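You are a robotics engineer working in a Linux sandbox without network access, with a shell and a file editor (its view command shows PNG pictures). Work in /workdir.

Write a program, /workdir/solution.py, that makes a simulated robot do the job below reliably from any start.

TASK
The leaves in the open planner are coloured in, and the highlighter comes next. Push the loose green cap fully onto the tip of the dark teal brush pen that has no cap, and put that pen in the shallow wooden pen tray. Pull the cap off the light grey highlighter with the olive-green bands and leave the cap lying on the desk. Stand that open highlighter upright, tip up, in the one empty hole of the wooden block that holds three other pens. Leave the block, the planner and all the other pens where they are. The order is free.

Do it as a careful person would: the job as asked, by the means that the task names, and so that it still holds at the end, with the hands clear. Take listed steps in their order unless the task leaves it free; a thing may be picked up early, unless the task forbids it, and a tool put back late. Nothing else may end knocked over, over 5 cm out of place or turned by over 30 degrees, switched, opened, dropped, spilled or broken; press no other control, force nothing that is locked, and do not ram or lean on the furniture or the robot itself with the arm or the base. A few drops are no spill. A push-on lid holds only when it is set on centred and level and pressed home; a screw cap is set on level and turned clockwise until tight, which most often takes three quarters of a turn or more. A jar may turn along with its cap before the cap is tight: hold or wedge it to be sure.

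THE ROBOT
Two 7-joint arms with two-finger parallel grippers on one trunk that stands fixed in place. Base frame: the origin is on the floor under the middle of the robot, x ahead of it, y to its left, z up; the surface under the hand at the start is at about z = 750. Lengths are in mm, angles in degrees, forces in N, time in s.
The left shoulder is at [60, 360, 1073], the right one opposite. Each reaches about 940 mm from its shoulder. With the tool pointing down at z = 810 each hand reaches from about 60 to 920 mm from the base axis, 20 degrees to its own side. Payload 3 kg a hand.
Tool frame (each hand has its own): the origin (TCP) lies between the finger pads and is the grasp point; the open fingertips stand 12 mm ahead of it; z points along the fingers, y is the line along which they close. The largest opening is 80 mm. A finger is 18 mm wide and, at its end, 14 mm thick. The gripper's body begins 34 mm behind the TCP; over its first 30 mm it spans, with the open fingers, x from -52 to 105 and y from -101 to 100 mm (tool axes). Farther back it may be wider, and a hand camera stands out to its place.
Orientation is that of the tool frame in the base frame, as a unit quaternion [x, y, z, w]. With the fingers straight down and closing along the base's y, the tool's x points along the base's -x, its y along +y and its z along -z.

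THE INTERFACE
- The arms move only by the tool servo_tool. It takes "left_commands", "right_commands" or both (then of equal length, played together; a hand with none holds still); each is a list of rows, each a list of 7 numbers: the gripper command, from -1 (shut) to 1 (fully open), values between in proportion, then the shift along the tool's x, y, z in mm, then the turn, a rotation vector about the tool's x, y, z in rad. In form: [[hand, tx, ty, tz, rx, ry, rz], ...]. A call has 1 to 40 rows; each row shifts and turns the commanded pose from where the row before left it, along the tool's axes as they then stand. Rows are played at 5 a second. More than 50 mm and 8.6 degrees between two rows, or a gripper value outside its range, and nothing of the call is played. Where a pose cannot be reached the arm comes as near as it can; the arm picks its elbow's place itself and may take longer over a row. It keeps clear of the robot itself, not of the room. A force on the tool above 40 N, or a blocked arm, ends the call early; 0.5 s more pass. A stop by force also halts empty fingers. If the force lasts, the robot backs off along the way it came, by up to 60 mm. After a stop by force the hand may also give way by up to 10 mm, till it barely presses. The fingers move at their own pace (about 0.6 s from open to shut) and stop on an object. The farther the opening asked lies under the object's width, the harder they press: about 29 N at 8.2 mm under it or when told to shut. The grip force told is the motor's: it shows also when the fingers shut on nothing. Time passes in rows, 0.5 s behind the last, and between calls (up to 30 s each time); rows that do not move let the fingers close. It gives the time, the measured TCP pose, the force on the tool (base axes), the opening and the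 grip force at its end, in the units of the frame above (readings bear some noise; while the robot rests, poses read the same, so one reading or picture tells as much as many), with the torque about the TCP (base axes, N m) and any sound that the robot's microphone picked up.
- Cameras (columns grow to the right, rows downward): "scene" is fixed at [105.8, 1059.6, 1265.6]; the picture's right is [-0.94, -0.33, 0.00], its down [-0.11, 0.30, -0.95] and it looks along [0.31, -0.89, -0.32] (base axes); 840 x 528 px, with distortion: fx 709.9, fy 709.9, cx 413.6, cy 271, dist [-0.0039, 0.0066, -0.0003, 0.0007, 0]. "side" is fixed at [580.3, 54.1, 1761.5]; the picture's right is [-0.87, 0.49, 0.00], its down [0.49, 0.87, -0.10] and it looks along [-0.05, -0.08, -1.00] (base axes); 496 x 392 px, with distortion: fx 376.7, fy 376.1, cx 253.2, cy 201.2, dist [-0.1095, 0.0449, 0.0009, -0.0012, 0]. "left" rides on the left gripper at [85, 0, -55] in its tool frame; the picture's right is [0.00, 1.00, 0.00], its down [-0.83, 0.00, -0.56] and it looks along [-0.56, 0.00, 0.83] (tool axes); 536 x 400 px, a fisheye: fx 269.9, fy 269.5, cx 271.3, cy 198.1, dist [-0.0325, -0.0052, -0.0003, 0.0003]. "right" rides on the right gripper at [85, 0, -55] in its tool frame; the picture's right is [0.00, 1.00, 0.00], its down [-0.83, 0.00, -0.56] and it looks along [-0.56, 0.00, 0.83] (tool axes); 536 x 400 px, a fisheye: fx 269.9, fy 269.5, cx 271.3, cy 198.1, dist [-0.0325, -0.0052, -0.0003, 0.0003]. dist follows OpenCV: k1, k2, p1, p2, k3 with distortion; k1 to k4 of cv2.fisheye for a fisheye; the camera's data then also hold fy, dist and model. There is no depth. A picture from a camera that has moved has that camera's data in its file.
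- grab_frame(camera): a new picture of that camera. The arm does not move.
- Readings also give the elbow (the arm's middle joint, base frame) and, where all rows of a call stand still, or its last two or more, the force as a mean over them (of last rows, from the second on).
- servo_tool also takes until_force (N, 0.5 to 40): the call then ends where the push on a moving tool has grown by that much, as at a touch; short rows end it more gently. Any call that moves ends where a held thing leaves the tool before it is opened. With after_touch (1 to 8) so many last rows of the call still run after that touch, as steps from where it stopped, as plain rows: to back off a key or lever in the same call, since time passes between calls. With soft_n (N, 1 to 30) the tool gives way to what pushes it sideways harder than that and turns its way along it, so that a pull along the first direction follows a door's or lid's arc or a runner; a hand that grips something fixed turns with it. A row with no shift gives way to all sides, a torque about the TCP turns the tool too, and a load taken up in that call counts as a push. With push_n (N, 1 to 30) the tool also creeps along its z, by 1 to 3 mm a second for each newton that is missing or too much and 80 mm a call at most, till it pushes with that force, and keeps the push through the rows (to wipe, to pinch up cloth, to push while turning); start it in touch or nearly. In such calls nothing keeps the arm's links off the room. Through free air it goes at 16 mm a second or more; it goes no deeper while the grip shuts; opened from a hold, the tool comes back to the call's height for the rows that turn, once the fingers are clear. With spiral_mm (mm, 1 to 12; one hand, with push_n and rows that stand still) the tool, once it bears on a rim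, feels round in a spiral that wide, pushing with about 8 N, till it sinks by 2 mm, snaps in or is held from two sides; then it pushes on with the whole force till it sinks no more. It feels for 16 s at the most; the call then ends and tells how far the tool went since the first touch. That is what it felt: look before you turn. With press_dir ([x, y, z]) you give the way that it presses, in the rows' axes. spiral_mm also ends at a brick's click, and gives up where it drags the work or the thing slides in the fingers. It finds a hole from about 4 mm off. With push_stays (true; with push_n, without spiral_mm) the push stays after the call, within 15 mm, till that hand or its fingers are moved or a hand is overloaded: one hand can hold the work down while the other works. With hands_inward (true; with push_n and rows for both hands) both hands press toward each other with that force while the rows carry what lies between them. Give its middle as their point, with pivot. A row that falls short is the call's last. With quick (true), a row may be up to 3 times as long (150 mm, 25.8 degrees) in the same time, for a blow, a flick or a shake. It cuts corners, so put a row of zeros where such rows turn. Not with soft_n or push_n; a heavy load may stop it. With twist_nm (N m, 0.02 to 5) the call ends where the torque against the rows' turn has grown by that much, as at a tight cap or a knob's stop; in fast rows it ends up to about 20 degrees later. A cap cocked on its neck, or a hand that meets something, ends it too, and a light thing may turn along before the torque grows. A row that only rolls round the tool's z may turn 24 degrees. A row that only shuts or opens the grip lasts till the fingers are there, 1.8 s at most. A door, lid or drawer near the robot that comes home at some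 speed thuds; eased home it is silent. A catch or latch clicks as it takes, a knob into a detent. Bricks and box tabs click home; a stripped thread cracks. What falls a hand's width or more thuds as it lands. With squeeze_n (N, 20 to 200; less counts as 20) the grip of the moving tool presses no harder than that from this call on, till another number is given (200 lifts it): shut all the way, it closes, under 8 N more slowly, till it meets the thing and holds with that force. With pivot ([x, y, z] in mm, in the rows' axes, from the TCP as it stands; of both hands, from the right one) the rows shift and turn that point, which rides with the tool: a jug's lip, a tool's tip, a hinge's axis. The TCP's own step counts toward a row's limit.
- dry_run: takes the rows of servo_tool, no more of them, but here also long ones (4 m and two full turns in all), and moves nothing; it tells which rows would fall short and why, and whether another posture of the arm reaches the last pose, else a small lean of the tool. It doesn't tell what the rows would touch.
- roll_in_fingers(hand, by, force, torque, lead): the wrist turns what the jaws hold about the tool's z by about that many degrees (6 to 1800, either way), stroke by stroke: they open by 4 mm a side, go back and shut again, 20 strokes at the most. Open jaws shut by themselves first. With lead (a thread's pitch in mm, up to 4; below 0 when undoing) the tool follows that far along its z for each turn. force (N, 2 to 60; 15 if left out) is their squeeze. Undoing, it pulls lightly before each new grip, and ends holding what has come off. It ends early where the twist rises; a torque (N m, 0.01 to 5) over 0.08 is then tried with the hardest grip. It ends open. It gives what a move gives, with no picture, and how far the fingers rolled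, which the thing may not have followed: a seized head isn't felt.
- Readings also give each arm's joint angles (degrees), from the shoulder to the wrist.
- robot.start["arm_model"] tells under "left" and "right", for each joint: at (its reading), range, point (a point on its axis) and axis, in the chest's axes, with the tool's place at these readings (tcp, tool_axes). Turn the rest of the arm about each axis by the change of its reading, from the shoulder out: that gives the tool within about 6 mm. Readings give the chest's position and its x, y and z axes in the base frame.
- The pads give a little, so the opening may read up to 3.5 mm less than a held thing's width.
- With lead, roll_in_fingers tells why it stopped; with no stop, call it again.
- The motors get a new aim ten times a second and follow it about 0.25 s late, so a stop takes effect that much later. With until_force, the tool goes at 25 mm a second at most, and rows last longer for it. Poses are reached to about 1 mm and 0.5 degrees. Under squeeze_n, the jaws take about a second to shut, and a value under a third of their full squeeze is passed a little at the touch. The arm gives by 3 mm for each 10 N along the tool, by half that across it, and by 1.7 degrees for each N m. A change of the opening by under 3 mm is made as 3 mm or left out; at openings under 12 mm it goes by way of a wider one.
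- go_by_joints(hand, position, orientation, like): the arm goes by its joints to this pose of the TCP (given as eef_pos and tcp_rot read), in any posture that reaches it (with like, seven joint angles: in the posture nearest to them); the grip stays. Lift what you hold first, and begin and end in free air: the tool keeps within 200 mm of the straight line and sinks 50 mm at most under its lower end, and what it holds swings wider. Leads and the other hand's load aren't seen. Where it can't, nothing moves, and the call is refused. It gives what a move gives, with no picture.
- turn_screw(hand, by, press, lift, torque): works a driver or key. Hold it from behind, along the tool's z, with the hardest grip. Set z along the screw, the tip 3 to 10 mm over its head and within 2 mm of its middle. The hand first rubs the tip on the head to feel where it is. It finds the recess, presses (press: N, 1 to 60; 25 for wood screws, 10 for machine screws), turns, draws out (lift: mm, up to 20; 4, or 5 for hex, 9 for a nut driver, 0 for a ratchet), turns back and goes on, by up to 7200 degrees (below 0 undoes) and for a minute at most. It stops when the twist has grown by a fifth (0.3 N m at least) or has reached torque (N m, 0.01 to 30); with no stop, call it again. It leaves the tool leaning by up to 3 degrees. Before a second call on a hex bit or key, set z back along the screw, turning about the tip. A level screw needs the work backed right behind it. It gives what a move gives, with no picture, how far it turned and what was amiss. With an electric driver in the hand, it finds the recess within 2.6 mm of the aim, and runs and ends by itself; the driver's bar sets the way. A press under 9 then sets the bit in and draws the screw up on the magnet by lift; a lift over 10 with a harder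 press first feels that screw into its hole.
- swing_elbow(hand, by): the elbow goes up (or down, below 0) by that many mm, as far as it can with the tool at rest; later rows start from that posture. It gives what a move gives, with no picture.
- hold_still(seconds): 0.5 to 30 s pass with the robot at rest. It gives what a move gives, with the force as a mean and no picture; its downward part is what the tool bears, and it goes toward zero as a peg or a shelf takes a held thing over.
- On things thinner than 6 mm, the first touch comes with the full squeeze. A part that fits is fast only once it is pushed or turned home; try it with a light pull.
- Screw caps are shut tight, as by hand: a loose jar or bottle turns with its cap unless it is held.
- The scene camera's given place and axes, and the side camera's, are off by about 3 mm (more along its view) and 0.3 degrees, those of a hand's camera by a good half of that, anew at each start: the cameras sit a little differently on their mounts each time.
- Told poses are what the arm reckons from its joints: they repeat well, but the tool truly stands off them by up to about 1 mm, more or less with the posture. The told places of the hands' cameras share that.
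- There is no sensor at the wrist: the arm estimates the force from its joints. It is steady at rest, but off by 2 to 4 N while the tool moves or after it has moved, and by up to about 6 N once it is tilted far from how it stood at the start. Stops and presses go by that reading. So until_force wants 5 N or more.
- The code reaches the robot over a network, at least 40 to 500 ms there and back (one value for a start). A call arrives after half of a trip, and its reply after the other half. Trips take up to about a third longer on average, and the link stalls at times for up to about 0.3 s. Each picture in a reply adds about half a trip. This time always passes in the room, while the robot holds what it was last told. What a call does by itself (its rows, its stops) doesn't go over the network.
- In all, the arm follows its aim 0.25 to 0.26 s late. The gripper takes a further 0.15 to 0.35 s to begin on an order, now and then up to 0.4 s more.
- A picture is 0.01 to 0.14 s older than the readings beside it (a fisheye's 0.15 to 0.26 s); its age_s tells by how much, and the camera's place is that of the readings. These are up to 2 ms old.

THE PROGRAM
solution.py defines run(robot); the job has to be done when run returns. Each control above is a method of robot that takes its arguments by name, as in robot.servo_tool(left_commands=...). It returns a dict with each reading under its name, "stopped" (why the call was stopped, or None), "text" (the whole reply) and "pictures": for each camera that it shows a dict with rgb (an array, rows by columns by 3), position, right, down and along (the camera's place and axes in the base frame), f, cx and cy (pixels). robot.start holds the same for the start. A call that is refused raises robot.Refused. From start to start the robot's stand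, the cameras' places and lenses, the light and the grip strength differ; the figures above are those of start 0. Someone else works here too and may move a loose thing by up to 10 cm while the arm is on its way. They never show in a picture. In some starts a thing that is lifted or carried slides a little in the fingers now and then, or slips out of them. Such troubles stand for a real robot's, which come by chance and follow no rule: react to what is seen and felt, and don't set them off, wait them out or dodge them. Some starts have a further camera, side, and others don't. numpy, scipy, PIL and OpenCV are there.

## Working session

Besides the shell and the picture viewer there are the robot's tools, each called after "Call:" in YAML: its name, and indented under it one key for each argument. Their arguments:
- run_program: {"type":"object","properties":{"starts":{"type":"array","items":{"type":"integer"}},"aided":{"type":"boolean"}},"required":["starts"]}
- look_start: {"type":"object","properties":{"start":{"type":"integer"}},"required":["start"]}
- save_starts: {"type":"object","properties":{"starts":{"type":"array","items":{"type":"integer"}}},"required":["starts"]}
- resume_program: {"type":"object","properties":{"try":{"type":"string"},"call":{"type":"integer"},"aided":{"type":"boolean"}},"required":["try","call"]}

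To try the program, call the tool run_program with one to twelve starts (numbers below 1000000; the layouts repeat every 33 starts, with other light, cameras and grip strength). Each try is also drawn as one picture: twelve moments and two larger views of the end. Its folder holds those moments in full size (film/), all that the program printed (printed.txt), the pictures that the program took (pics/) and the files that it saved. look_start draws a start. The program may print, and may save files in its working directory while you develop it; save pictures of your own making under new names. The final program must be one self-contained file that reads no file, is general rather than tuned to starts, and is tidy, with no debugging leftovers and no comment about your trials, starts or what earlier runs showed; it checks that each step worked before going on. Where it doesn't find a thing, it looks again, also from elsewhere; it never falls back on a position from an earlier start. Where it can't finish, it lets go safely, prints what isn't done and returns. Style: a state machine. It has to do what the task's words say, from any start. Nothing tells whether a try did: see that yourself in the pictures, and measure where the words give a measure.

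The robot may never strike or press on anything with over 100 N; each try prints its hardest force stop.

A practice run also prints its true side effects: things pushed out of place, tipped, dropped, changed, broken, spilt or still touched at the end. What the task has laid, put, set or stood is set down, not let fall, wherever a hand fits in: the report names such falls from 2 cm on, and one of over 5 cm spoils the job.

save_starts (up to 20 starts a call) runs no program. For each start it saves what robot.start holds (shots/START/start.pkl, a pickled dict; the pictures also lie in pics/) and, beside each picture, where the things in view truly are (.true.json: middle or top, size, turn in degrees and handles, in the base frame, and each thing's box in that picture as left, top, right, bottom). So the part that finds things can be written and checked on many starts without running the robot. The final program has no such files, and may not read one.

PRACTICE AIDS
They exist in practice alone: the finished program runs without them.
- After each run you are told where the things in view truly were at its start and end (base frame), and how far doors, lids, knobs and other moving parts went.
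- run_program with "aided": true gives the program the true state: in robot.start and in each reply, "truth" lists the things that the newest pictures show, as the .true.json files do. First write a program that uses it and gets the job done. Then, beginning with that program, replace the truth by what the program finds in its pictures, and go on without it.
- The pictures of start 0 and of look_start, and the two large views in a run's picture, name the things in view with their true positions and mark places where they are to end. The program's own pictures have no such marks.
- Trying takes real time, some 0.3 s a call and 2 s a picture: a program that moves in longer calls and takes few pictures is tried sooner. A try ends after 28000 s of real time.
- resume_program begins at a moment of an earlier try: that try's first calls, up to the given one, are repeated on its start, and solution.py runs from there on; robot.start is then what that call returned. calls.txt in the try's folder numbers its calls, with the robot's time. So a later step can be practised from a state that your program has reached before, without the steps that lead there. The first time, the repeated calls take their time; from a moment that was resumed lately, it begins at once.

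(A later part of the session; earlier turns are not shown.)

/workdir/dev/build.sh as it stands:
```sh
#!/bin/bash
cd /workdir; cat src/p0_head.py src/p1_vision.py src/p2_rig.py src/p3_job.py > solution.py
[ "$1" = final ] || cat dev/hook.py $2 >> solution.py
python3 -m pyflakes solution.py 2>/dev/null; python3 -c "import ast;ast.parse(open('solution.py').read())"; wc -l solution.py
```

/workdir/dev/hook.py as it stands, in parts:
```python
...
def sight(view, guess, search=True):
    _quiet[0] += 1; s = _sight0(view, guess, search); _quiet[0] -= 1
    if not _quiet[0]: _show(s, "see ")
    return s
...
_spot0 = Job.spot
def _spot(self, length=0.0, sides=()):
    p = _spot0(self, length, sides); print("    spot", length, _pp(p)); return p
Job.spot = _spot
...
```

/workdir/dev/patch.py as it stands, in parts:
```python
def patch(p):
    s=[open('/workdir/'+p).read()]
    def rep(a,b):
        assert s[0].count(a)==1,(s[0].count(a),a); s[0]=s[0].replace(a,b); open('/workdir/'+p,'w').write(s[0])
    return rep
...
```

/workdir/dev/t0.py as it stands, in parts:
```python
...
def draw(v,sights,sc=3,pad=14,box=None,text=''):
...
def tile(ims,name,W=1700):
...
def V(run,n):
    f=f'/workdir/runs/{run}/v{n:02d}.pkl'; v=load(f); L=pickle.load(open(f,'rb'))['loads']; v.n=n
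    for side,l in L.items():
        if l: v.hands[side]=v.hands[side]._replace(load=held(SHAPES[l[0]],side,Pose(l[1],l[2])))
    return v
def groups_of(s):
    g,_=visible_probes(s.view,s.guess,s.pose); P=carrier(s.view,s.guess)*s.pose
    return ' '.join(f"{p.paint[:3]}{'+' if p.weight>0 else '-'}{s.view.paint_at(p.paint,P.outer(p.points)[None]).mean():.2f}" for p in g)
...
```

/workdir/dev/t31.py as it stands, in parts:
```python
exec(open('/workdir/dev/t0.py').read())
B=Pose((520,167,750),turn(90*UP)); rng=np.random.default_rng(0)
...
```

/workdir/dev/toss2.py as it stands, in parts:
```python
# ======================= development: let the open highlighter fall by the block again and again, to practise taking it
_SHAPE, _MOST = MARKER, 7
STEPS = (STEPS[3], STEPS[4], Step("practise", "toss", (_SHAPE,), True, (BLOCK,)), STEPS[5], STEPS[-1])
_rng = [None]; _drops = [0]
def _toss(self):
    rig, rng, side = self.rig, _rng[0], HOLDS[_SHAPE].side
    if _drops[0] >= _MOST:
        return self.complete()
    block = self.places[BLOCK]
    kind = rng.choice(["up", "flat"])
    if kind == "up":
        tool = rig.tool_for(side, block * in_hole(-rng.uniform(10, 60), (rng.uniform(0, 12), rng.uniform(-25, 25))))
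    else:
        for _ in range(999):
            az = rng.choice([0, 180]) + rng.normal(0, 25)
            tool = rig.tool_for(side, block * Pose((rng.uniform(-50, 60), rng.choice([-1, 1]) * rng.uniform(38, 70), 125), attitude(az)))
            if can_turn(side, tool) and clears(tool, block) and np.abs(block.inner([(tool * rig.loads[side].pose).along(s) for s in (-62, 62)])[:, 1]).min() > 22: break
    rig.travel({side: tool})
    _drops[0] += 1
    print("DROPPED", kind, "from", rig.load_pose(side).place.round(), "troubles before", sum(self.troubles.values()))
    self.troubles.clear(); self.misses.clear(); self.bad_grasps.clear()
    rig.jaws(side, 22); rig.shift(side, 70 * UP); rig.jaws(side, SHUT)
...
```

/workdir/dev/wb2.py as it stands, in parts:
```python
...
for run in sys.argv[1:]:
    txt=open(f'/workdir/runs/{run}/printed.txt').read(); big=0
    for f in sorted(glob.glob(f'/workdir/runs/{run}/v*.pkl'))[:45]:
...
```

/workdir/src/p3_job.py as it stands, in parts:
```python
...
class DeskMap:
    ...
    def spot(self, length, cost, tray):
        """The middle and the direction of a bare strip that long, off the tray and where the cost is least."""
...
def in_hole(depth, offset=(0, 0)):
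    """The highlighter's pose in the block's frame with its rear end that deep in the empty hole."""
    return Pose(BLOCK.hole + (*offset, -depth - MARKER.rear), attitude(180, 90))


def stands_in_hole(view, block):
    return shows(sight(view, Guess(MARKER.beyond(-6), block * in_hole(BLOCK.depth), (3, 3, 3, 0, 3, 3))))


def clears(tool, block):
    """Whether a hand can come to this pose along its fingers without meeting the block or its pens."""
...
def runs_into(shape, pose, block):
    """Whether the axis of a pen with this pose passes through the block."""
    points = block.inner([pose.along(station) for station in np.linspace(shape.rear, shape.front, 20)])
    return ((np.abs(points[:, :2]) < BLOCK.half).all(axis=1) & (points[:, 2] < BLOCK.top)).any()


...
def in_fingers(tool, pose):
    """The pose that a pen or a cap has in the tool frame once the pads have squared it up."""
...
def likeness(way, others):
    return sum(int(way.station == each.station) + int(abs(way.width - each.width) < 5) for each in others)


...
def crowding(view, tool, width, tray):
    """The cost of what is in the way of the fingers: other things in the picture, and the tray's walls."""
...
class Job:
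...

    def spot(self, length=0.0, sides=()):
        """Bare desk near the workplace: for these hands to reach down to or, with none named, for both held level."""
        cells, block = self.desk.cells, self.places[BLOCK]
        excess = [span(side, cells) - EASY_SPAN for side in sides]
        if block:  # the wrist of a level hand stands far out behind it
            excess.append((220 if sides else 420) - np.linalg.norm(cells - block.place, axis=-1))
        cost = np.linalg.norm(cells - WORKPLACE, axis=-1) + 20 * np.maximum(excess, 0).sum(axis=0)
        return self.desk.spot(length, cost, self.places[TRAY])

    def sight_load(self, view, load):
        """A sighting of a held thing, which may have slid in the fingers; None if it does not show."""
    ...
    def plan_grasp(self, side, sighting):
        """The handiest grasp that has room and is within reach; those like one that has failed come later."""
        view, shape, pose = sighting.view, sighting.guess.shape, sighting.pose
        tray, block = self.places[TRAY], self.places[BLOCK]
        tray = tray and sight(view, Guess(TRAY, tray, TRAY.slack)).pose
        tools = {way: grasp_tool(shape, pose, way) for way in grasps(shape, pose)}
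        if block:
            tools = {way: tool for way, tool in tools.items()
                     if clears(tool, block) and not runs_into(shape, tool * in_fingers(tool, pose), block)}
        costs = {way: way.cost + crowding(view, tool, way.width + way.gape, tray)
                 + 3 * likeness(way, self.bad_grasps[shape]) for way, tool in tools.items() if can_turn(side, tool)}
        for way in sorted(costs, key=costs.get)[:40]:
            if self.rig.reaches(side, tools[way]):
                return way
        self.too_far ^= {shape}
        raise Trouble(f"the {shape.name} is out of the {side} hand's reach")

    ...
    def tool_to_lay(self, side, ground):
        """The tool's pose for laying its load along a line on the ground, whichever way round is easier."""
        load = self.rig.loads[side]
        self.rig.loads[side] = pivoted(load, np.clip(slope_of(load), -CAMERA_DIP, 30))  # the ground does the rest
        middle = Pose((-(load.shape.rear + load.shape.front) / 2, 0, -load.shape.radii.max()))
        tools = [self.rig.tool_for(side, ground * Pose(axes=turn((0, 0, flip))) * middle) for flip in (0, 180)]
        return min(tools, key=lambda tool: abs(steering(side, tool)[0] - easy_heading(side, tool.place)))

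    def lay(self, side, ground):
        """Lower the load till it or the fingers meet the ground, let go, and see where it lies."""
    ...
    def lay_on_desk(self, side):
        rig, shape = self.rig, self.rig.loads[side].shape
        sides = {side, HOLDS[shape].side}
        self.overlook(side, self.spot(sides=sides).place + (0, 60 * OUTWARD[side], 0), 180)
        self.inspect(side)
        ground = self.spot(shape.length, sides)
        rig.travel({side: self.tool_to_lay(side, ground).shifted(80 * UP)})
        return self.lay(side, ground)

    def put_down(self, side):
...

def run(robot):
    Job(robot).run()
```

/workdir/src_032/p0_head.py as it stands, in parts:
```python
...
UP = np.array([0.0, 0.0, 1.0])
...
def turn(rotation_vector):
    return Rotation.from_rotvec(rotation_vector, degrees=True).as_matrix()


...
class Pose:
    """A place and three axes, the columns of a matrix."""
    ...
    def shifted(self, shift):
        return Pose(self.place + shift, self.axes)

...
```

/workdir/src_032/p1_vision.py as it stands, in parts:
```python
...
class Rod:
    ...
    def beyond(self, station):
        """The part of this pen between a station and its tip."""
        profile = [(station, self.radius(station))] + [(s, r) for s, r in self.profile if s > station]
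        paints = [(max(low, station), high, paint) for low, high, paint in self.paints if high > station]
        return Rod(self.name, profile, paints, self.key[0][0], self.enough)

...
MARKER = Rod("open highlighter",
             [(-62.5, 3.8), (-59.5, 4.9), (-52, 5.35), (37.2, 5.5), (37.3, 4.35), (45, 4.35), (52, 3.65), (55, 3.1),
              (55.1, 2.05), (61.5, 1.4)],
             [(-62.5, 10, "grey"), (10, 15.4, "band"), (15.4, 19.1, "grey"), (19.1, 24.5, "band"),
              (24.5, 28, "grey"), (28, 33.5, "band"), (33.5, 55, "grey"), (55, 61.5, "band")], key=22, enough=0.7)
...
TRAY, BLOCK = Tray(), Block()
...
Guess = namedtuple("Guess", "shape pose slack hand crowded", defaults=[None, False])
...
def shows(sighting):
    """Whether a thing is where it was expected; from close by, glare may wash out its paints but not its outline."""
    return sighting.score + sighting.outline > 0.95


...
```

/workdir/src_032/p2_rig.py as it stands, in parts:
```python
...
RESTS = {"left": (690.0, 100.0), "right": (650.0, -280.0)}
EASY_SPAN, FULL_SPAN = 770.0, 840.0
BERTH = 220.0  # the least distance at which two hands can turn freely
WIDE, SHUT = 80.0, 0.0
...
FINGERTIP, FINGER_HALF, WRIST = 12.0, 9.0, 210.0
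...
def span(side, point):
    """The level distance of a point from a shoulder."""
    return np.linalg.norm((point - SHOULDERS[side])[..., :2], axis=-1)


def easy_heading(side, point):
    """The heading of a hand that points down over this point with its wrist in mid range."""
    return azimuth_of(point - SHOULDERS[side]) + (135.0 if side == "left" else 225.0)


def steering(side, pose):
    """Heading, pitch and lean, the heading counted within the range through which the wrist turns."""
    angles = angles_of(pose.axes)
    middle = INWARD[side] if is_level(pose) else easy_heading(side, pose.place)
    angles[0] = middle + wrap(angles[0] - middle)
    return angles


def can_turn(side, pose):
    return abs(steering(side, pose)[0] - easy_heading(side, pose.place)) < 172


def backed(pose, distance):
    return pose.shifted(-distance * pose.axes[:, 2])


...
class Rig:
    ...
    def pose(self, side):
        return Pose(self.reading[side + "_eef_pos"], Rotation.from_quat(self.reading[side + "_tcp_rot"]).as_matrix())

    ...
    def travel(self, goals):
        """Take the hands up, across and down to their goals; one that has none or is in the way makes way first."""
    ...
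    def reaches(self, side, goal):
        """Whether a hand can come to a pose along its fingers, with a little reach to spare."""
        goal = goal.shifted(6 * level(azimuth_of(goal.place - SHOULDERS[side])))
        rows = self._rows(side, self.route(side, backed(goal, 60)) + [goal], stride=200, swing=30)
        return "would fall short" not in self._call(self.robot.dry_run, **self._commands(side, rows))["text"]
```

```bash
cd /workdir && cat > /tmp/h.py <<'EOF'
exec(open('/workdir/dev/t0.py').read())
import re
cases=[('034_start9',17,Pose((570,217,750),turn(90*UP))),('034_start9',18,Pose((570,217,750),turn(90*UP)))]
for run in sorted(os.listdir('runs')):
    if run[:3] not in ('027','028','031','032'): continue
    t=open(f'runs/{run}/printed.txt').read()
    if 'STAND' not in t: continue
    t=t[t.rindex('STAND'):]
    m=re.findall(r'see  v(\d+)r wooden block\s+\S+ \[([^\]]*)\] az(-?\d+)',t)
    e=re.findall(r'see  v(\d+)r open highlighter ',t)
    if not m or not e: continue
    n,p,az=m[-1]; cases.append((run,int(e[-1]),Pose([float(x) for x in p.split()],turn(float(az)*UP))))
ims=[]
for run,k,B in cases:
    v=V(run,k)
    a,b=[sight(v,Guess(MARKER.beyond(-6),B*in_hole(d),(3,sl,sl,0,3,3))) for d,sl in ((BLOCK.depth,3),(0,6))]
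    print(run,'%.2f+%.2f  %.2f+%.2f'%(a.score,a.outline,b.score,b.outline),groups_of(a))
    if len(ims)<6: ims.append(draw(v,[a,b],3,20))
tile(ims,'a')
EOF
timeout 550 python3 /tmp/h.py
```

```text
034_start9 0.58+0.86  0.74+0.95 gre+0.98 gre-0.05 ban+0.00 ban-0.15 gre+1.00 gre-0.00 ban+0.00 ban-0.10 gre+1.00 gre-0.20 ban+0.00 ban-0.03 gre+1.00 gre-0.00 ban+0.00 ban-0.03 gre-0.06 ban-0.40 edg+0.86
034_start9 0.56+0.86  0.71+0.97 gre+0.97 gre-0.07 ban+0.00 ban-0.10 gre+1.00 gre-0.00 ban+0.00 ban-0.14 gre+0.99 gre-0.02 ban+0.00 ban-0.11 gre+1.00 gre-0.01 ban+0.00 ban-0.00 gre-0.05 ban-0.59 edg+0.86
027_start52 0.56+0.97  0.20+0.31 gre+0.64 gre-0.14 ban+0.49 ban-0.02 gre+0.03 gre-0.00 ban+0.56 ban-0.26 gre+0.02 gre-0.23 ban+0.57 ban-0.10 gre+0.80 gre-0.00 ban+0.30 ban-0.22 gre-0.01 ban-0.33 edg+0.97
027_start53 0.71+0.96  0.22+0.31 gre+0.95 gre-0.16 ban+0.83 ban-0.03 gre+0.15 gre-0.00 ban+0.76 ban-0.30 gre+0.11 gre-0.19 ban+0.67 ban-0.18 gre+0.99 gre-0.00 ban+0.62 ban-0.14 gre-0.27 ban-0.03 edg+0.96
027_start54 0.77+0.95  0.19+0.31 gre+0.90 gre-0.05 ban+0.91 ban-0.00 gre+0.21 gre-0.00 ban+0.92 ban-0.27 gre+0.35 gre-0.26 ban+0.92 ban-0.09 gre+1.00 gre-0.00 ban+0.42 ban-0.06 gre-0.21 ban-0.00 edg+0.95
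027_start55 0.72+0.95  0.22+0.31 gre+0.78 gre-0.07 ban+0.80 ban-0.01 gre+0.24 gre-0.00 ban+0.75 ban-0.18 gre+0.13 gre-0.07 ban+0.75 ban-0.22 gre+0.99 gre-0.00 ban+0.51 ban-0.12 gre-0.16 ban-0.03 edg+0.95
027_start56 0.74+0.94  0.20+0.28 gre+0.95 gre-0.02 ban+0.85 ban-0.02 gre+0.09 gre-0.00 ban+0.75 ban-0.23 gre+0.19 gre-0.13 ban+0.81 ban-0.22 gre+0.99 gre-0.00 ban+0.55 ban-0.09 gre-0.18 ban-0.00 edg+0.94
027_start57 0.66+0.95  0.22+0.31 gre+0.74 gre-0.10 ban+0.73 ban-0.03 gre+0.02 gre-0.00 ban+0.73 ban-0.20 gre+0.01 gre-0.28 ban+0.68 ban-0.10 gre+0.93 gre-0.00 ban+0.39 ban-0.13 gre-0.09 ban-0.08 edg+0.95
027_start58 0.73+0.94  0.21+0.32 gre+0.96 gre-0.03 ban+0.79 ban-0.01 gre+0.05 gre-0.00 ban+0.74 ban-0.35 gre+0.10 gre-0.26 ban+0.68 ban-0.28 gre+0.97 gre-0.00 ban+0.80 ban-0.09 gre-0.14 ban-0.00 edg+0.94
027_start59 0.62+0.95  0.24+0.30 gre+0.60 gre-0.01 ban+0.44 ban-0.00 gre+0.01 gre-0.00 ban+0.57 ban-0.21 gre+0.01 gre-0.31 ban+0.55 ban-0.11 gre+0.97 gre-0.00 ban+0.36 ban-0.11 gre-0.05 ban-0.00 edg+0.95
027_start60 0.65+0.94  0.23+0.32 gre+0.84 gre-0.04 ban+0.71 ban-0.01 gre+0.02 gre-0.00 ban+0.69 ban-0.29 gre+0.07 gre-0.31 ban+0.72 ban-0.17 gre+0.99 gre-0.00 ban+0.24 ban-0.33 gre-0.09 ban-0.10 edg+0.94
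027_start61 0.72+0.95  0.29+0.32 gre+0.79 gre-0.16 ban+0.69 ban-0.03 gre+0.10 gre-0.00 ban+0.67 ban-0.25 gre+0.12 gre-0.11 ban+0.78 ban-0.21 gre+1.00 gre-0.00 ban+0.96 ban-0.09 gre-0.21 ban-0.02 edg+0.95
027_start62 0.68+0.95  0.20+0.30 gre+0.65 gre-0.02 ban+0.65 ban-0.00 gre+0.06 gre-0.00 ban+0.66 ban-0.21 gre+0.00 gre-0.12 ban+0.66 ban-0.08 gre+0.91 gre-0.00 ban+0.52 ban-0.02 gre-0.07 ban-0.00 edg+0.95
027_start63 0.79+0.94  0.20+0.33 gre+0.85 gre-0.04 ban+0.96 ban-0.00 gre+0.24 gre-0.00 ban+0.94 ban-0.21 gre+0.28 gre-0.27 ban+0.95 ban-0.07 gre+1.00 gre-0.00 ban+0.46 ban-0.01 gre-0.09 ban-0.00 edg+0.94
028_start48 0.71+0.95  0.21+0.31 gre+0.71 gre-0.03 ban+0.67 ban-0.00 gre+0.02 gre-0.00 ban+0.69 ban-0.22 gre+0.02 gre-0.13 ban+0.67 ban-0.14 gre+0.98 gre-0.00 ban+0.89 ban-0.13 gre-0.04 ban-0.04 edg+0.95
028_start51 0.61+0.95  0.21+0.30 gre+0.81 gre-0.13 ban+0.68 ban-0.04 gre+0.00 gre-0.00 ban+0.70 ban-0.29 gre+0.01 gre-0.50 ban+0.66 ban-0.17 gre+0.97 gre-0.00 ban+0.52 ban-0.26 gre-0.13 ban-0.31 edg+0.95
028_start54 0.76+0.96  0.18+0.32 gre+0.80 gre-0.05 ban+0.86 ban-0.00 gre+0.17 gre-0.00 ban+0.84 ban-0.29 gre+0.17 gre-0.36 ban+0.82 ban-0.11 gre+0.99 gre-0.00 ban+0.67 ban-0.04 gre-0.03 ban-0.00 edg+0.96
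031_start3 0.54+0.96  0.23+0.34 gre+0.67 gre-0.16 ban+0.34 ban-0.04 gre+0.00 gre-0.00 ban+0.50 ban-0.28 gre+0.02 gre-0.25 ban+0.43 ban-0.20 gre+0.89 gre-0.00 ban+0.48 ban-0.23 gre-0.13 ban-0.31 edg+0.96
031_start4 0.57+0.96  0.25+0.29 gre+0.77 gre-0.25 ban+0.38 ban-0.11 gre+0.00 gre-0.00 ban+0.47 ban-0.33 gre+0.00 gre-0.26 ban+0.50 ban-0.23 gre+0.76 gre-0.00 ban+0.54 ban-0.19 gre-0.10 ban-0.03 edg+0.96
032_start12 0.71+0.94  0.28+0.30 gre+0.91 gre-0.09 ban+0.74 ban-0.02 gre+0.00 gre-0.00 ban+0.75 ban-0.28 gre+0.08 gre-0.36 ban+0.67 ban-0.20 gre+0.98 gre-0.00 ban+0.88 ban-0.05 gre-0.19 ban-0.04 edg+0.94
032_start13 0.75+0.94  0.25+0.31 gre+0.79 gre-0.07 ban+0.81 ban-0.02 gre+0.06 gre-0.00 ban+0.85 ban-0.19 gre+0.10 gre-0.19 ban+0.79 ban-0.09 gre+0.98 gre-0.00 ban+0.71 ban-0.03 gre-0.07 ban-0.00 edg+0.94
032_start5 0.64+0.97  0.21+0.33 gre+0.62 gre-0.06 ban+0.52 ban-0.01 gre+0.00 gre-0.00 ban+0.61 ban-0.16 gre+0.00 gre-0.21 ban+0.59 ban-0.16 gre+0.93 gre-0.00 ban+0.57 ban-0.13 gre-0.03 ban-0.11 edg+0.97
032_start6 0.58+0.95  0.09+0.31 gre+0.76 gre-0.02 ban+0.41 ban-0.07 gre+0.00 gre-0.00 ban+0.41 ban-0.30 gre+0.00 gre-0.00 ban+0.28 ban-0.12 gre+0.86 gre-0.00 ban+0.60 ban-0.23 gre-0.06 ban-0.24 edg+0.95
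032_start8 0.75+0.95  0.19+0.33 gre+0.85 gre-0.07 ban+0.81 ban-0.01 gre+0.12 gre-0.00 ban+0.84 ban-0.15 gre+0.19 gre-0.22 ban+0.83 ban-0.08 gre+0.98 gre-0.00 ban+0.71 ban-0.04 gre-0.18 ban-0.09 edg+0.95
```

View /workdir/view/a.png

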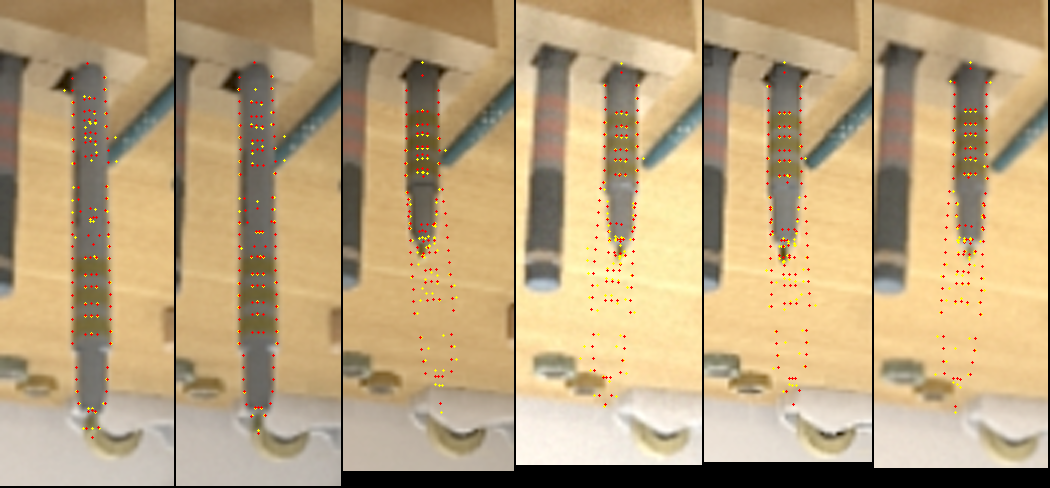

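```bash
cd /workdir && cat > /tmp/p.py <<'EOF'
exec(open('dev/patch.py').read())
rep=patch('src/p3_job.py')
rep('''    return shows(sight(view, Guess(MARKER.beyond(-6), block * in_hole(BLOCK.depth), (3, 3, 3, 0, 3, 3))))
''','''    """Whether the highlighter shows sunk in the hole, rather than perched on its rim or not at all."""
    sunk, perched = (sight(view, Guess(MARKER.beyond(-6), block * in_hole(depth), (3, play, play, 0, 3, 3)))
                     for depth, play in ((BLOCK.depth, 3), (0, 6)))
    return shows(sunk) and sunk.score > perched.score
''')
rep('''        return min(tools, key=lambda tool: abs(steering(side, tool)[0] - easy_heading(side, tool.place)))
''','''        return min(tools, key=partial(strain, side))
''')
rep('''    def spot(self, length=0.0, sides=()):''','''    def spot(self, length=0.0, sides=(), reach=EASY_SPAN):''')
rep('''span(side, cells) - EASY_SPAN for side in sides]''','''span(side, cells) - reach for side in sides]''')
rep('''        ground = self.spot(shape.length, sides)
        rig.travel({side: self.tool_to_lay(side, ground).shifted(80 * UP)})
        return self.lay(side, ground)
''','''        for reach in EASY_SPAN - np.arange(0, 121, 40):
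            ground = self.spot(shape.length, sides, reach)
            tool = self.tool_to_lay(side, ground)
            if rig.reaches(side, tool):
                break
        rig.travel({side: tool.shifted(80 * UP)})
        return self.lay(side, ground)
''')
rep=patch('src/p2_rig.py')
rep('''def can_turn(side, pose):
    return abs(steering(side, pose)[0] - easy_heading(side, pose.place)) < 172


def backed(pose, distance):
    return pose.shifted(-distance * pose.axes[:, 2])
''','''def twist(side, pose):
    """How far a pose turns the wrist from mid range."""
    return abs(steering(side, pose)[0] - easy_heading(side, pose.place))


def backed(pose, distance):
    return pose.shifted(-distance * pose.axes[:, 2])


def strain(side, pose):
    """The cost of a pose that twists the wrist or all but stretches the arm."""
    return twist(side, pose) + 10 * max(span(side, backed(pose, WRIST).place) + 30 - FULL_SPAN, 0)
''')
rep('''EASY_SPAN, FULL_SPAN = 770.0, 840.0
''','''EASY_SPAN, FULL_SPAN, FULL_TWIST = 770.0, 840.0, 172.0
''')
rep=patch('src/p3_job.py')
rep('''        if block:
            tools = {way: tool for way, tool in tools.items()
                     if clears(tool, block) and not runs_into(shape, tool * in_fingers(tool, pose), block)}
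        costs = {way: way.cost + crowding(view, tool, way.width + way.gape, tray)
                 + 3 * likeness(way, self.bad_grasps[shape]) for way, tool in tools.items() if can_turn(side, tool)}
''','''        if block:
            tools = {way: tool for way, tool in tools.items()
                     if clears(tool, block) and not runs_into(shape, tool * in_fingers(tool, pose), block)}
        costs = {way: way.cost + crowding(view, tool, way.width + way.gape, tray) + 3 * likeness(way, failed)
                 for way, tool in tools.items() if twist(side, tool) < FULL_TWIST}
''')
rep('''        tray, block = self.places[TRAY], self.places[BLOCK]
        tray = tray and sight''','''        tray, block, failed = self.places[TRAY], self.places[BLOCK], self.bad_grasps[shape]
        tray = tray and sight''')
rep=patch('dev/hook.py')
rep('''def _spot(self, length=0.0, sides=()):
    p = _spot0(self, length, sides);''','''def _spot(self, length=0.0, sides=(), reach=EASY_SPAN):
    p = _spot0(self, length, sides, reach);''')
rep('''def run(robot):''','''def can_turn(side, tool): return twist(side, tool) < FULL_TWIST
def run(robot):''')
EOF
python3 /tmp/p.py; awk 'length>120' src/*.py; grep -n "can_turn\|twist" src/*.py; sed -i 's/rng.choice(\[-1, 1\]) \* rng.uniform(38, 70)/rng.choice([-1, 1]) * rng.uniform(50, 85)/; s/az = rng.choice(\[0, 180\]) + rng.normal(0, 25)/az = rng.choice([0, 180]) + rng.normal(0, 35)/; s/_MOST = MARKER, 7/_MOST = MARKER, 6/' dev/toss2.py; sed -i 's/^_rng = \[None\]; _drops = \[0\]$/_rng = [None]; _drops = [0]; PATIENCE = 7/' dev/toss2.py; dev/build.sh dev dev/toss2.py
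```

```text
src/p2_rig.py:50:def twist(side, pose):
src/p2_rig.py:60:    """The cost of a pose that twists the wrist or all but stretches the arm."""
src/p2_rig.py:61:    return twist(side, pose) + 10 * max(span(side, backed(pose, WRIST).place) + 30 - FULL_SPAN, 0)
src/p2_rig.py:216:    def untwist(self, side):
src/p3_job.py:303:            rig.untwist(side)
src/p3_job.py:439:                 for way, tool in tools.items() if twist(side, tool) < FULL_TWIST}
1643 solution.py
```

Call:
run_program:
  starts: [11,12,13,14,15,16]
  aided: true

```text
start 11: the program ran to its end; ended at 686 s after 230 calls; force stops 0; side effects: none; picture: runs/035_start11/film.png
truly, at the start (base frame, mm): sage brush pen middle [768.0, -104.0, 767.0], turned 13.0 degrees; pen tray top [450.0, -150.0, 755.0], turned -90.0 degrees; olive highlighter middle [418.0, 100.0, 756.0], turned -90.0 degrees; marker stand's hole top [520.0, 256.0, 754.0], turned 90.0 degrees; sepia fineliner cap middle [521.0, 204.0, 872.0], turned 180.0 degrees; blush highlighter cap middle [521.0, 230.0, 872.0], turned 180.0 degrees; black fineliner cap middle [521.0, 178.0, 872.0], turned 180.0 degrees; blush highlighter middle [520.0, 230.0, 816.0], turned 180.0 degrees; sepia fineliner middle [520.0, 204.0, 816.0], turned 180.0 degrees; black fineliner middle [520.0, 178.0, 816.0], turned 180.0 degrees; marker stand middle [520.0, 217.0, 779.0], turned 90.0 degrees; brick pen cap middle [520.0, -167.0, 761.0], turned -90.0 degrees; mist pen cap middle [522.0, -147.0, 761.0], turned -90.0 degrees; sand pen cap middle [485.0, 330.0, 756.0], turned 90.0 degrees; rose brush pen middle [717.0, -217.0, 755.0], turned 154.0 degrees; cocoa pen cap middle [521.0, -126.0, 761.0], turned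 -90.0 degrees
truly, at the end (base frame, mm): sage brush pen middle [768.0, -104.0, 767.0], turned 13.0 degrees; pen tray top [450.0, -150.0, 755.0], turned -90.0 degrees; olive highlighter middle [536.0, 273.0, 854.0], turned -6.0 degrees; marker stand's hole top [520.0, 256.0, 754.0], turned 90.0 degrees; ink pad lid middle [749.0, 550.0, 764.0], turned to -0.0 degrees (shut 0.0, open 175.0); olive highlighter cap middle [643.0, -246.0, 755.0], turned -171.0 degrees; sepia ink pad middle [750.0, 550.0, 756.0], turned -90.0 degrees; rose brush pen middle [717.0, -217.0, 755.0], turned 154.0 degrees; swatch card middle [610.0, 550.0, 750.0], its own corners [[566.0, 597.0, 750.0], [581.0, 493.0, 750.0], [654.0, 503.0, 750.0], [639.0, 607.0, 750.0]], 100% lying open; 'done' stamp middle [829.0, 492.0, 767.0], turned -57.0 degrees; 'to do' stamp middle [838.0, 602.0, 767.0], turned -78.0 degrees; eraser middle [580.0, -420.0, 756.0], turned -70.0 degrees; 'goals' stamp middle [862.0, 554.0, 767.0], turned -111.0 degrees; brick pen cap middle [520.0, -167.0, 761.0], turned -90.0 degrees; rose pen cap middle [751.0, -149.0, 756.0], turned 154.0 degrees; mist pen cap middle [522.0, -147.0, 761.0], turned -90.0 degrees
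truly, parts that move: binder clip lever turns from 0 (shut) to 67 (open) degrees: 32.9 at the start, 32.9 to 32.9 on the way, 32.9 at the end; planner cover turns from 0 (shut) to 180 (open) degrees: 177.9 at the start, 177.9 to 177.9 on the way, 177.9 at the end; binder clip lever turns from 0 (shut) to 68 (open) degrees: 31.4 at the start, 31.4 to 31.4 on the way, 31.4 at the end; binder clip lever turns from 0 (shut) to 67 (open) degrees: 32.9 at the start, 32.9 to 32.9 on the way, 32.9 at the end; label printer's power key slides from 0 (shut) to 2 (open) mm: -0 at the start, -0 to -0 on the way, -0 at the end; ink pad lid turns from 0 (shut) to 175 (open) degrees: -0 at the start, -0 to -0 on the way, -0 at the end; cassette flap turns from 0 (shut) to 110 (open) degrees: -0 at the start, -0 to -0 on the way, -0 at the end
                                                                                                                                                                                                                                                                                                                                                                                                                                                                                                                                                                                                                                                                                                                                                                                                                                                                                                                                                                                                                                                                                                                                                                                                                                                                                                                                                                                                                                                                                                                                                                                                                      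                                                                                                                                                                                                                                                                                                                                                                                                                                                                                                                                                                                                                                                                                                                                                                                                                                                                                            
END 686.2 c230 {'toss': 7, 'stand': 6} ['lay_cap', 'stand', 'uncap', 'withdraw']

start 12: the program ran to its end; ended at 649 s after 248 calls; force stops 0; side effects: none; picture: runs/035_start12/film.png
truly, at the start (base frame, mm): sage brush pen middle [818.0, -104.0, 767.0], turned 13.0 degrees; pen tray top [500.0, -150.0, 755.0], turned -90.0 degrees; olive highlighter middle [468.0, 100.0, 756.0], turned -90.0 degrees; marker stand's hole top [570.0, 256.0, 754.0], turned 90.0 degrees; blush highlighter cap middle [571.0, 230.0, 872.0], turned 180.0 degrees; sepia fineliner cap middle [571.0, 204.0, 872.0], turned 180.0 degrees; black fineliner cap middle [571.0, 178.0, 872.0], turned 180.0 degrees; blush highlighter middle [570.0, 230.0, 816.0], turned 180.0 degrees; sepia fineliner middle [570.0, 204.0, 816.0], turned 180.0 degrees; black fineliner middle [570.0, 178.0, 816.0], turned 180.0 degrees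; marker stand middle [570.0, 217.0, 779.0], turned 90.0 degrees; sand brush pen middle [611.0, 330.0, 755.0], turned 90.0 degrees; brick pen cap middle [570.0, -167.0, 761.0], turned -90.0 degrees; binder clip lever middle [751.0, 181.0, 765.0], turned to 32.9 degrees (shut 0.0, open 67.0); brick brush pen middle [494.0, -167.0, 760.0], turned -90.0 degrees; mist pen cap middle [572.0, -147.0, 761.0], turned -90.0 degrees
truly, at the end (base frame, mm): sage brush pen middle [818.0, -104.0, 767.0], turned 13.0 degrees; pen tray top [500.0, -150.0, 755.0], turned -90.0 degrees; olive highlighter middle [587.0, 262.0, 870.0], turned 0.0 degrees; marker stand's hole top [570.0, 256.0, 754.0], turned 90.0 degrees; eraser middle [630.0, -420.0, 756.0], turned -70.0 degrees; ochre brush pen middle [611.0, 380.0, 755.0], turned 90.0 degrees; sand brush pen middle [611.0, 330.0, 755.0], turned 90.0 degrees; label printer's power key middle [716.0, -584.0, 788.0], slid to -0.0 (shut 0.0, open 2.0); blush highlighter cap middle [571.0, 230.0, 872.0], turned 180.0 degrees; swatch card middle [660.0, 550.0, 750.0], its own corners [[616.0, 597.0, 750.0], [631.0, 493.0, 750.0], [704.0, 503.0, 750.0], [689.0, 607.0, 750.0]], 100% lying open; ink pad lid middle [799.0, 550.0, 764.0], turned to -0.0 degrees (shut 0.0, open 175.0); sepia ink pad middle [800.0, 550.0, 756.0], turned -90.0 degrees; sepia fineliner cap middle [571.0, 204.0, 872.0], turned 180.0 degrees; ochre pen cap middle [535.0, 380.0, 756.0], turned 90.0 degrees; 'done' stamp middle [879.0, 492.0, 767.0], turned -57.0 degrees; print key middle [716.0, -632.0, 788.0], slid to -0.0 (shut 0.0, open 2.0)
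truly, parts that move: binder clip lever turns from 0 (shut) to 67 (open) degrees: 32.9 at the start, 32.9 to 32.9 on the way, 32.9 at the end; planner cover turns from 0 (shut) to 180 (open) degrees: 177.9 at the start, 177.9 to 177.9 on the way, 177.9 at the end; label printer's power key slides from 0 (shut) to 2 (open) mm: -0 at the start, -0 to -0 on the way, -0 at the end; ink pad lid turns from 0 (shut) to 175 (open) degrees: -0 at the start, -0 to -0 on the way, -0 at the end; print key slides from 0 (shut) to 2 (open) mm: -0 at the start, -0 to -0 on the way, -0 at the end; cassette flap turns from 0 (shut) to 110 (open) degrees: -0 at the start, -0 to -0 on the way, -0 at the end
                                                                                                                                                                                                                                                                                                                                                                                                                                                                                                                                                                                                                                                                                                                                                                                                                                                                                                                                                                                                                                                                                                                                                                                                                                                                                                                                                                                                                                                                                                                                                                                                                                                                                                                                                                    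                                                                                                                                                                                                                                                                                                                                                                                                                                                                                                                                                                                                                                                                                                                                                       
END 648.3 c248 {'toss': 7, 'stand': 7} ['lay_cap', 'uncap', 'withdraw']

start 13: the program ran to its end; ended at 726 s after 282 calls; force stops 0; side effects: none; picture: runs/035_start13/film.png
truly, at the start (base frame, mm): sage brush pen middle [768.0, -154.0, 767.0], turned 13.0 degrees; pen tray top [450.0, -200.0, 755.0], turned -90.0 degrees; olive highlighter middle [418.0, 50.0, 756.0], turned -90.0 degrees; marker stand's hole top [520.0, 206.0, 754.0], turned 90.0 degrees; blush highlighter cap middle [521.0, 180.0, 872.0], turned -180.0 degrees; sepia fineliner cap middle [521.0, 154.0, 872.0], turned -180.0 degrees; black fineliner cap middle [521.0, 128.0, 872.0], turned -180.0 degrees; blush highlighter middle [520.0, 180.0, 816.0], turned -180.0 degrees; sepia fineliner middle [520.0, 154.0, 816.0], turned -180.0 degrees; black fineliner middle [520.0, 128.0, 816.0], turned -180.0 degrees; marker stand middle [520.0, 167.0, 779.0], turned 90.0 degrees; sand pen cap middle [485.0, 280.0, 756.0], turned 90.0 degrees; sand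 brush pen middle [561.0, 280.0, 755.0], turned 90.0 degrees; ochre pen cap middle [485.0, 330.0, 756.0], turned 90.0 degrees; ochre brush pen middle [561.0, 330.0, 755.0], turned 90.0 degrees; binder clip lever middle [701.0, 131.0, 765.0], turned to 32.9 degrees (shut 0.0, open 67.0)
truly, at the end (base frame, mm): sage brush pen middle [773.0, -153.0, 767.0], turned 10.0 degrees; pen tray top [450.0, -200.0, 755.0], turned -90.0 degrees; olive highlighter middle [558.0, 194.0, 756.0], turned -163.0 degrees; marker stand's hole top [520.0, 206.0, 754.0], turned 90.0 degrees; blush highlighter cap middle [521.0, 180.0, 872.0], turned -180.0 degrees; sepia fineliner cap middle [521.0, 154.0, 872.0], turned -180.0 degrees; black fineliner cap middle [521.0, 128.0, 872.0], turned -180.0 degrees; blush highlighter middle [520.0, 180.0, 816.0], turned -180.0 degrees; sepia fineliner middle [520.0, 154.0, 816.0], turned -180.0 degrees; black fineliner middle [520.0, 128.0, 816.0], turned -180.0 degrees; marker stand middle [520.0, 167.0, 779.0], turned 90.0 degrees; olive highlighter cap middle [644.0, -253.0, 755.0], turned 90.0 degrees; rose brush pen middle [717.0, -267.0, 755.0], turned 154.0 degrees; sand brush pen middle [561.0, 281.0, 755.0], turned 89.0 degrees; binder clip lever middle [702.0, 133.0, 765.0], turned to 32.6 degrees (shut 0.0, open 67.0); rose pen cap middle [751.0, -199.0, 756.0], turned 154.0 degrees
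truly, parts that move: binder clip lever turns from 0 (shut) to 67 (open) degrees: 32.9 at the start, 32.6 to 32.9 on the way, 32.6 at the end; binder clip lever turns from 0 (shut) to 67 (open) degrees: 32.9 at the start, 32.9 to 32.9 on the way, 32.9 at the end; binder clip lever turns from 0 (shut) to 68 (open) degrees: 31.4 at the start, 31.4 to 31.4 on the way, 31.4 at the end; planner cover turns from 0 (shut) to 180 (open) degrees: 177.9 at the start, 177.9 to 177.9 on the way, 177.9 at the end; binder clip lever turns from 0 (shut) to 68 (open) degrees: 31.4 at the start, 31.4 to 31.4 on the way, 31.4 at the end; label printer's power key slides from 0 (shut) to 2 (open) mm: -0 at the start, -0 to -0 on the way, -0 at the end; ink pad lid turns from 0 (shut) to 175 (open) degrees: -0 at the start, -0 to -0 on the way, -0 at the end; cassette flap turns from 0 (shut) to 110 (open) degrees: -0 at the start, -0 to -0 on the way, -0 at the end
                                                                                                                                                                                                                                                                                                                                                                                                                                                                                                                                                                                                                                                                                                                                                                                                                                                                                                                                                                                                                                                                                                                                                                                                                                                                                                                                                                                                                                                                                             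                                                                                                                                                                                                                                                                                                                                                                                                                                                                                                                                                                                                                                                                                                                                                                                                                                                                                                                                                                                                                              
END 725.2 c282 {'toss': 7, 'stand': 7} ['lay_cap', 'uncap', 'withdraw']

start 14: the program ran to its end; ended at 715 s after 266 calls; force stops 0; side effects: none; picture: runs/035_start14/film.png
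truly, at the start (base frame, mm): sage brush pen middle [768.0, -104.0, 767.0], turned 13.0 degrees; pen tray top [450.0, -150.0, 755.0], turned -90.0 degrees; olive highlighter middle [418.0, 100.0, 756.0], turned -90.0 degrees; marker stand's hole top [520.0, 256.0, 754.0], turned 90.0 degrees; sepia fineliner cap middle [521.0, 204.0, 872.0], turned 180.0 degrees; blush highlighter cap middle [521.0, 230.0, 872.0], turned 180.0 degrees; black fineliner cap middle [521.0, 178.0, 872.0], turned 180.0 degrees; brick pen cap middle [520.0, -167.0, 761.0], turned -90.0 degrees; mist pen cap middle [522.0, -147.0, 761.0], turned -90.0 degrees; sepia fineliner middle [520.0, 204.0, 816.0], turned 180.0 degrees; blush highlighter middle [520.0, 230.0, 816.0], turned 180.0 degrees; black fineliner middle [520.0, 178.0, 816.0], turned 180.0 degrees; cocoa pen cap middle [521.0, -126.0, 761.0], turned -90.0 degrees; brick brush pen middle [444.0, -167.0, 760.0], turned -90.0 degrees; mist brush pen middle [446.0, -147.0, 760.0], turned -90.0 degrees; pen tray middle [450.0, -150.0, 758.0], turned -90.0 degrees
truly, at the end (base frame, mm): sage brush pen middle [768.0, -104.0, 767.0], turned 13.0 degrees; pen tray top [450.0, -150.0, 755.0], turned -90.0 degrees; olive highlighter middle [511.0, 265.0, 870.0], turned 29.0 degrees; marker stand's hole top [520.0, 256.0, 754.0], turned 90.0 degrees; ink pad lid middle [749.0, 550.0, 764.0], turned to -0.0 degrees (shut 0.0, open 175.0); olive highlighter cap middle [643.0, -246.0, 755.0], turned -171.0 degrees; sepia ink pad middle [750.0, 550.0, 756.0], turned -90.0 degrees; rose brush pen middle [717.0, -217.0, 755.0], turned 154.0 degrees; swatch card middle [610.0, 550.0, 750.0], its own corners [[566.0, 597.0, 750.0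], [581.0, 493.0, 750.0], [654.0, 503.0, 750.0], [639.0, 607.0, 750.0]], 100% lying open; 'done' stamp middle [829.0, 492.0, 767.0], turned -57.0 degrees; 'to do' stamp middle [838.0, 602.0, 767.0], turned -78.0 degrees; eraser middle [580.0, -420.0, 756.0], turned -70.0 degrees; 'goals' stamp middle [862.0, 554.0, 767.0], turned -111.0 degrees; brick pen cap middle [520.0, -167.0, 761.0], turned -90.0 degrees; rose pen cap middle [751.0, -149.0, 756.0], turned 154.0 degrees; mist pen cap middle [522.0, -147.0, 761.0], turned -90.0 degrees
truly, parts that move: binder clip lever turns from 0 (shut) to 67 (open) degrees: 32.9 at the start, 32.8 to 32.9 on the way, 32.8 at the end; planner cover turns from 0 (shut) to 180 (open) degrees: 177.9 at the start, 177.9 to 177.9 on the way, 177.9 at the end; binder clip lever turns from 0 (shut) to 68 (open) degrees: 31.4 at the start, 31.4 to 31.4 on the way, 31.4 at the end; binder clip lever turns from 0 (shut) to 67 (open) degrees: 32.9 at the start, 32.8 to 32.9 on the way, 32.8 at the end; label printer's power key slides from 0 (shut) to 2 (open) mm: -0 at the start, -0 to -0 on the way, -0 at the end; print key slides from 0 (shut) to 2 (open) mm: -0 at the start, -0 to -0 on the way, -0 at the end; binder clip lever turns from 0 (shut) to 68 (open) degrees: 31.4 at the start, 31.4 to 31.4 on the way, 31.4 at the end; cassette flap turns from 0 (shut) to 110 (open) degrees: -0 at the start, -0 to -0 on the way, -0 at the end
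                                                                                                                                                                                                                                                                                                                                                                                                                                                                                                                                                                                                                                                                                                                                                                                                                                                                                                                                                                                                                                                                                                                                                                                                                                                                                                                                                                                                                                                                                                                                                                                                                                                                                                                                                                                                                                                                                                                                                                                                                                                                                                                                                                                                                                                                                                                                                                                                                                                                                                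                  
END 715.0 c266 {'toss': 7, 'stand': 3} ['lay_cap', 'stand', 'uncap', 'withdraw']

start 15: the program ran to its end; ended at 362 s after 100 calls; force stops 0; side effects: none; picture: runs/035_start15/film.png
truly, at the start (base frame, mm): sage brush pen middle [768.0, -154.0, 767.0], turned 13.0 degrees; pen tray top [450.0, -200.0, 755.0], turned -90.0 degrees; olive highlighter middle [418.0, 50.0, 756.0], turned -90.0 degrees; marker stand's hole top [520.0, 206.0, 754.0], turned 90.0 degrees; blush highlighter cap middle [521.0, 180.0, 872.0], turned -180.0 degrees; sepia fineliner cap middle [521.0, 154.0, 872.0], turned -180.0 degrees; black fineliner cap middle [521.0, 128.0, 872.0], turned -180.0 degrees; binder clip lever middle [701.0, 131.0, 765.0], turned to 32.9 degrees (shut 0.0, open 67.0); blush highlighter middle [520.0, 180.0, 816.0], turned -180.0 degrees; sepia fineliner middle [520.0, 154.0, 816.0], turned -180.0 degrees; black fineliner middle [520.0, 128.0, 816.0], turned -180.0 degrees; wire binder clip middle [698.0, 142.0, 752.0], turned 107.0 degrees; marker stand middle [520.0, 167.0, 779.0], turned 90.0 degrees; left calendar page middle [727.0, 66.0, 762.0], its own corners [[609.0, 96.0, 764.0], [653.0, -34.0, 759.0], [847.0, 35.0, 759.0], [799.0, 164.0, 764.0]], 100% lying open; planner cover middle [726.0, 68.0, 757.0], turned to 177.9 degrees (shut 0.0, open 180.0); sand brush pen middle [561.0, 280.0, 755.0], turned 90.0 degrees
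truly, at the end (base frame, mm): sage brush pen middle [768.0, -154.0, 767.0], turned 14.0 degrees; pen tray top [450.0, -200.0, 755.0], turned -90.0 degrees; olive highlighter middle [562.0, 117.0, 756.0], turned 138.0 degrees; marker stand's hole top [520.0, 206.0, 754.0], turned 90.0 degrees; black fineliner cap middle [521.0, 128.0, 872.0], turned -180.0 degrees; sepia fineliner cap middle [521.0, 154.0, 872.0], turned -180.0 degrees; blush highlighter cap middle [521.0, 180.0, 872.0], turned 180.0 degrees; black fineliner middle [520.0, 128.0, 816.0], turned -180.0 degrees; sepia fineliner middle [520.0, 154.0, 816.0], turned -180.0 degrees; blush highlighter middle [520.0, 180.0, 816.0], turned 180.0 degrees; marker stand middle [520.0, 167.0, 779.0], turned 90.0 degrees; olive highlighter cap middle [643.0, -253.0, 755.0], turned 90.0 degrees; rose brush pen middle [717.0, -267.0, 755.0], turned 154.0 degrees; rose pen cap middle [751.0, -199.0, 756.0], turned 154.0 degrees; brick pen cap middle [520.0, -217.0, 761.0], turned -90.0 degrees; binder clip lever middle [701.0, 131.0, 765.0], turned to 32.0 degrees (shut 0.0, open 67.0)
truly, parts that move: binder clip lever turns from 0 (shut) to 67 (open) degrees: 32.9 at the start, 32 to 32.9 on the way, 32 at the end; planner cover turns from 0 (shut) to 180 (open) degrees: 177.9 at the start, 177.9 to 177.9 on the way, 177.9 at the end; binder clip lever turns from 0 (shut) to 67 (open) degrees: 32.9 at the start, 32.9 to 32.9 on the way, 32.9 at the end; binder clip lever turns from 0 (shut) to 68 (open) degrees: 31.4 at the start, 31.4 to 31.4 on the way, 31.4 at the end; binder clip lever turns from 0 (shut) to 68 (open) degrees: 31.4 at the start, 31.4 to 31.4 on the way, 31.4 at the end; ink pad lid turns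 from 0 (shut) to 175 (open) degrees: -0 at the start, -0 to -0 on the way, -0 at the end
                                                                                                                                                                                                                                                                                                                                                                                                                                                                                                                                                                                                                                                                                                                                                                                                                                                                                                                                                                                                                                                                                                                                                                                                                                                                                                                                                                                                                                                                                                                                                                                                                                                                                                                                                                                                                                                                                                                                                                                                                                                                                                                                                                                                                                                                                                                                                                                                      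                                                                                                                     
END 361.1 c100 {'toss': 7, 'stand': 7} ['lay_cap', 'uncap', 'withdraw']

start 16: the program ran to its end; ended at 796 s after 359 calls; force stops 0; side effects: none; picture: runs/035_start16/film.png
truly, at the start (base frame, mm): sage brush pen middle [768.0, -104.0, 767.0], turned 13.0 degrees; pen tray top [450.0, -150.0, 755.0], turned -90.0 degrees; olive highlighter middle [418.0, 100.0, 756.0], turned -90.0 degrees; marker stand's hole top [520.0, 256.0, 754.0], turned 90.0 degrees; sepia fineliner cap middle [521.0, 204.0, 872.0], turned 180.0 degrees; black fineliner cap middle [521.0, 178.0, 872.0], turned 180.0 degrees; blush highlighter cap middle [521.0, 230.0, 872.0], turned 180.0 degrees; sepia fineliner middle [520.0, 204.0, 816.0], turned 180.0 degrees; black fineliner middle [520.0, 178.0, 816.0], turned 180.0 degrees; blush highlighter middle [520.0, 230.0, 816.0], turned 180.0 degrees; marker stand middle [520.0, 217.0, 779.0], turned 90.0 degrees; brick pen cap middle [520.0, -167.0, 761.0], turned -90.0 degrees; mist pen cap middle [522.0, -147.0, 761.0], turned -90.0 degrees; sand pen cap middle [485.0, 330.0, 756.0], turned 90.0 degrees; cocoa pen cap middle [521.0, -126.0, 761.0], turned -90.0 degrees; olive highlighter cap middle [362.0, 101.0, 756.0], turned -90.0 degrees
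truly, at the end (base frame, mm): sage brush pen middle [768.0, -104.0, 767.0], turned 13.0 degrees; pen tray top [450.0, -150.0, 755.0], turned -90.0 degrees; olive highlighter middle [521.0, 257.0, 816.0], turned 32.0 degrees; marker stand's hole top [520.0, 256.0, 754.0], turned 90.0 degrees; olive highlighter cap middle [643.0, -245.0, 755.0], turned -170.0 degrees; rose brush pen middle [717.0, -217.0, 755.0], turned 154.0 degrees; black fineliner cap middle [521.0, 178.0, 872.0], turned 180.0 degrees; sepia fineliner cap middle [521.0, 204.0, 872.0], turned 180.0 degrees; eraser middle [580.0, -420.0, 756.0], turned -70.0 degrees; brick pen cap middle [520.0, -167.0, 761.0], turned -90.0 degrees; sage pen cap middle [670.0, 48.0, 767.0], turned 151.0 degrees; rose pen cap middle [751.0, -149.0, 756.0], turned 154.0 degrees; left calendar page middle [727.0, 116.0, 762.0], its own corners [[609.0, 146.0, 764.0], [653.0, 16.0, 759.0], [847.0, 84.0, 759.0], [799.0, 214.0, 764.0]], 100% lying open; blush highlighter cap middle [521.0, 230.0, 872.0], turned 180.0 degrees; mist pen cap middle [522.0, -147.0, 761.0], turned -90.0 degrees; planner cover middle [726.0, 118.0, 757.0], turned to 177.9 degrees (shut 0.0, open 180.0)
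truly, parts that move: binder clip lever turns from 0 (shut) to 67 (open) degrees: 32.9 at the start, 32.9 to 32.9 on the way, 32.9 at the end; planner cover turns from 0 (shut) to 180 (open) degrees: 177.9 at the start, 177.9 to 177.9 on the way, 177.9 at the end; binder clip lever turns from 0 (shut) to 68 (open) degrees: 31.4 at the start, 31.4 to 31.4 on the way, 31.4 at the end; binder clip lever turns from 0 (shut) to 67 (open) degrees: 32.9 at the start, 32.9 to 32.9 on the way, 32.9 at the end; label printer's power key slides from 0 (shut) to 2 (open) mm: -0 at the start, -0 to -0 on the way, -0 at the end; print key slides from 0 (shut) to 2 (open) mm: -0 at the start, -0 to -0 on the way, -0 at the end; binder clip lever turns from 0 (shut) to 68 (open) degrees: 31.4 at the start, 31.4 to 31.4 on the way, 31.4 at the end; cassette flap turns from 0 (shut) to 110 (open) degrees: -0 at the start, -0 to -0 on the way, -0 at the end
                                                                                                                                                                                                                                                                                                                                                                                                                                                                                                                                                                                                                                                                                                                                                                                                                                                                                                                                                                                                                                                                                                                                                                                                                                                                                                                                                                                                                                                                                                     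                                                                                                                                                                                                                                                                                                                                                                                                                                                                                                                                                                                                                                                                                                                                                                                                                                                                                                                                                                                                                 
END 796.2 c359 {'toss': 1} ['lay_cap', 'stand', 'toss', 'uncap', 'withdraw']
```

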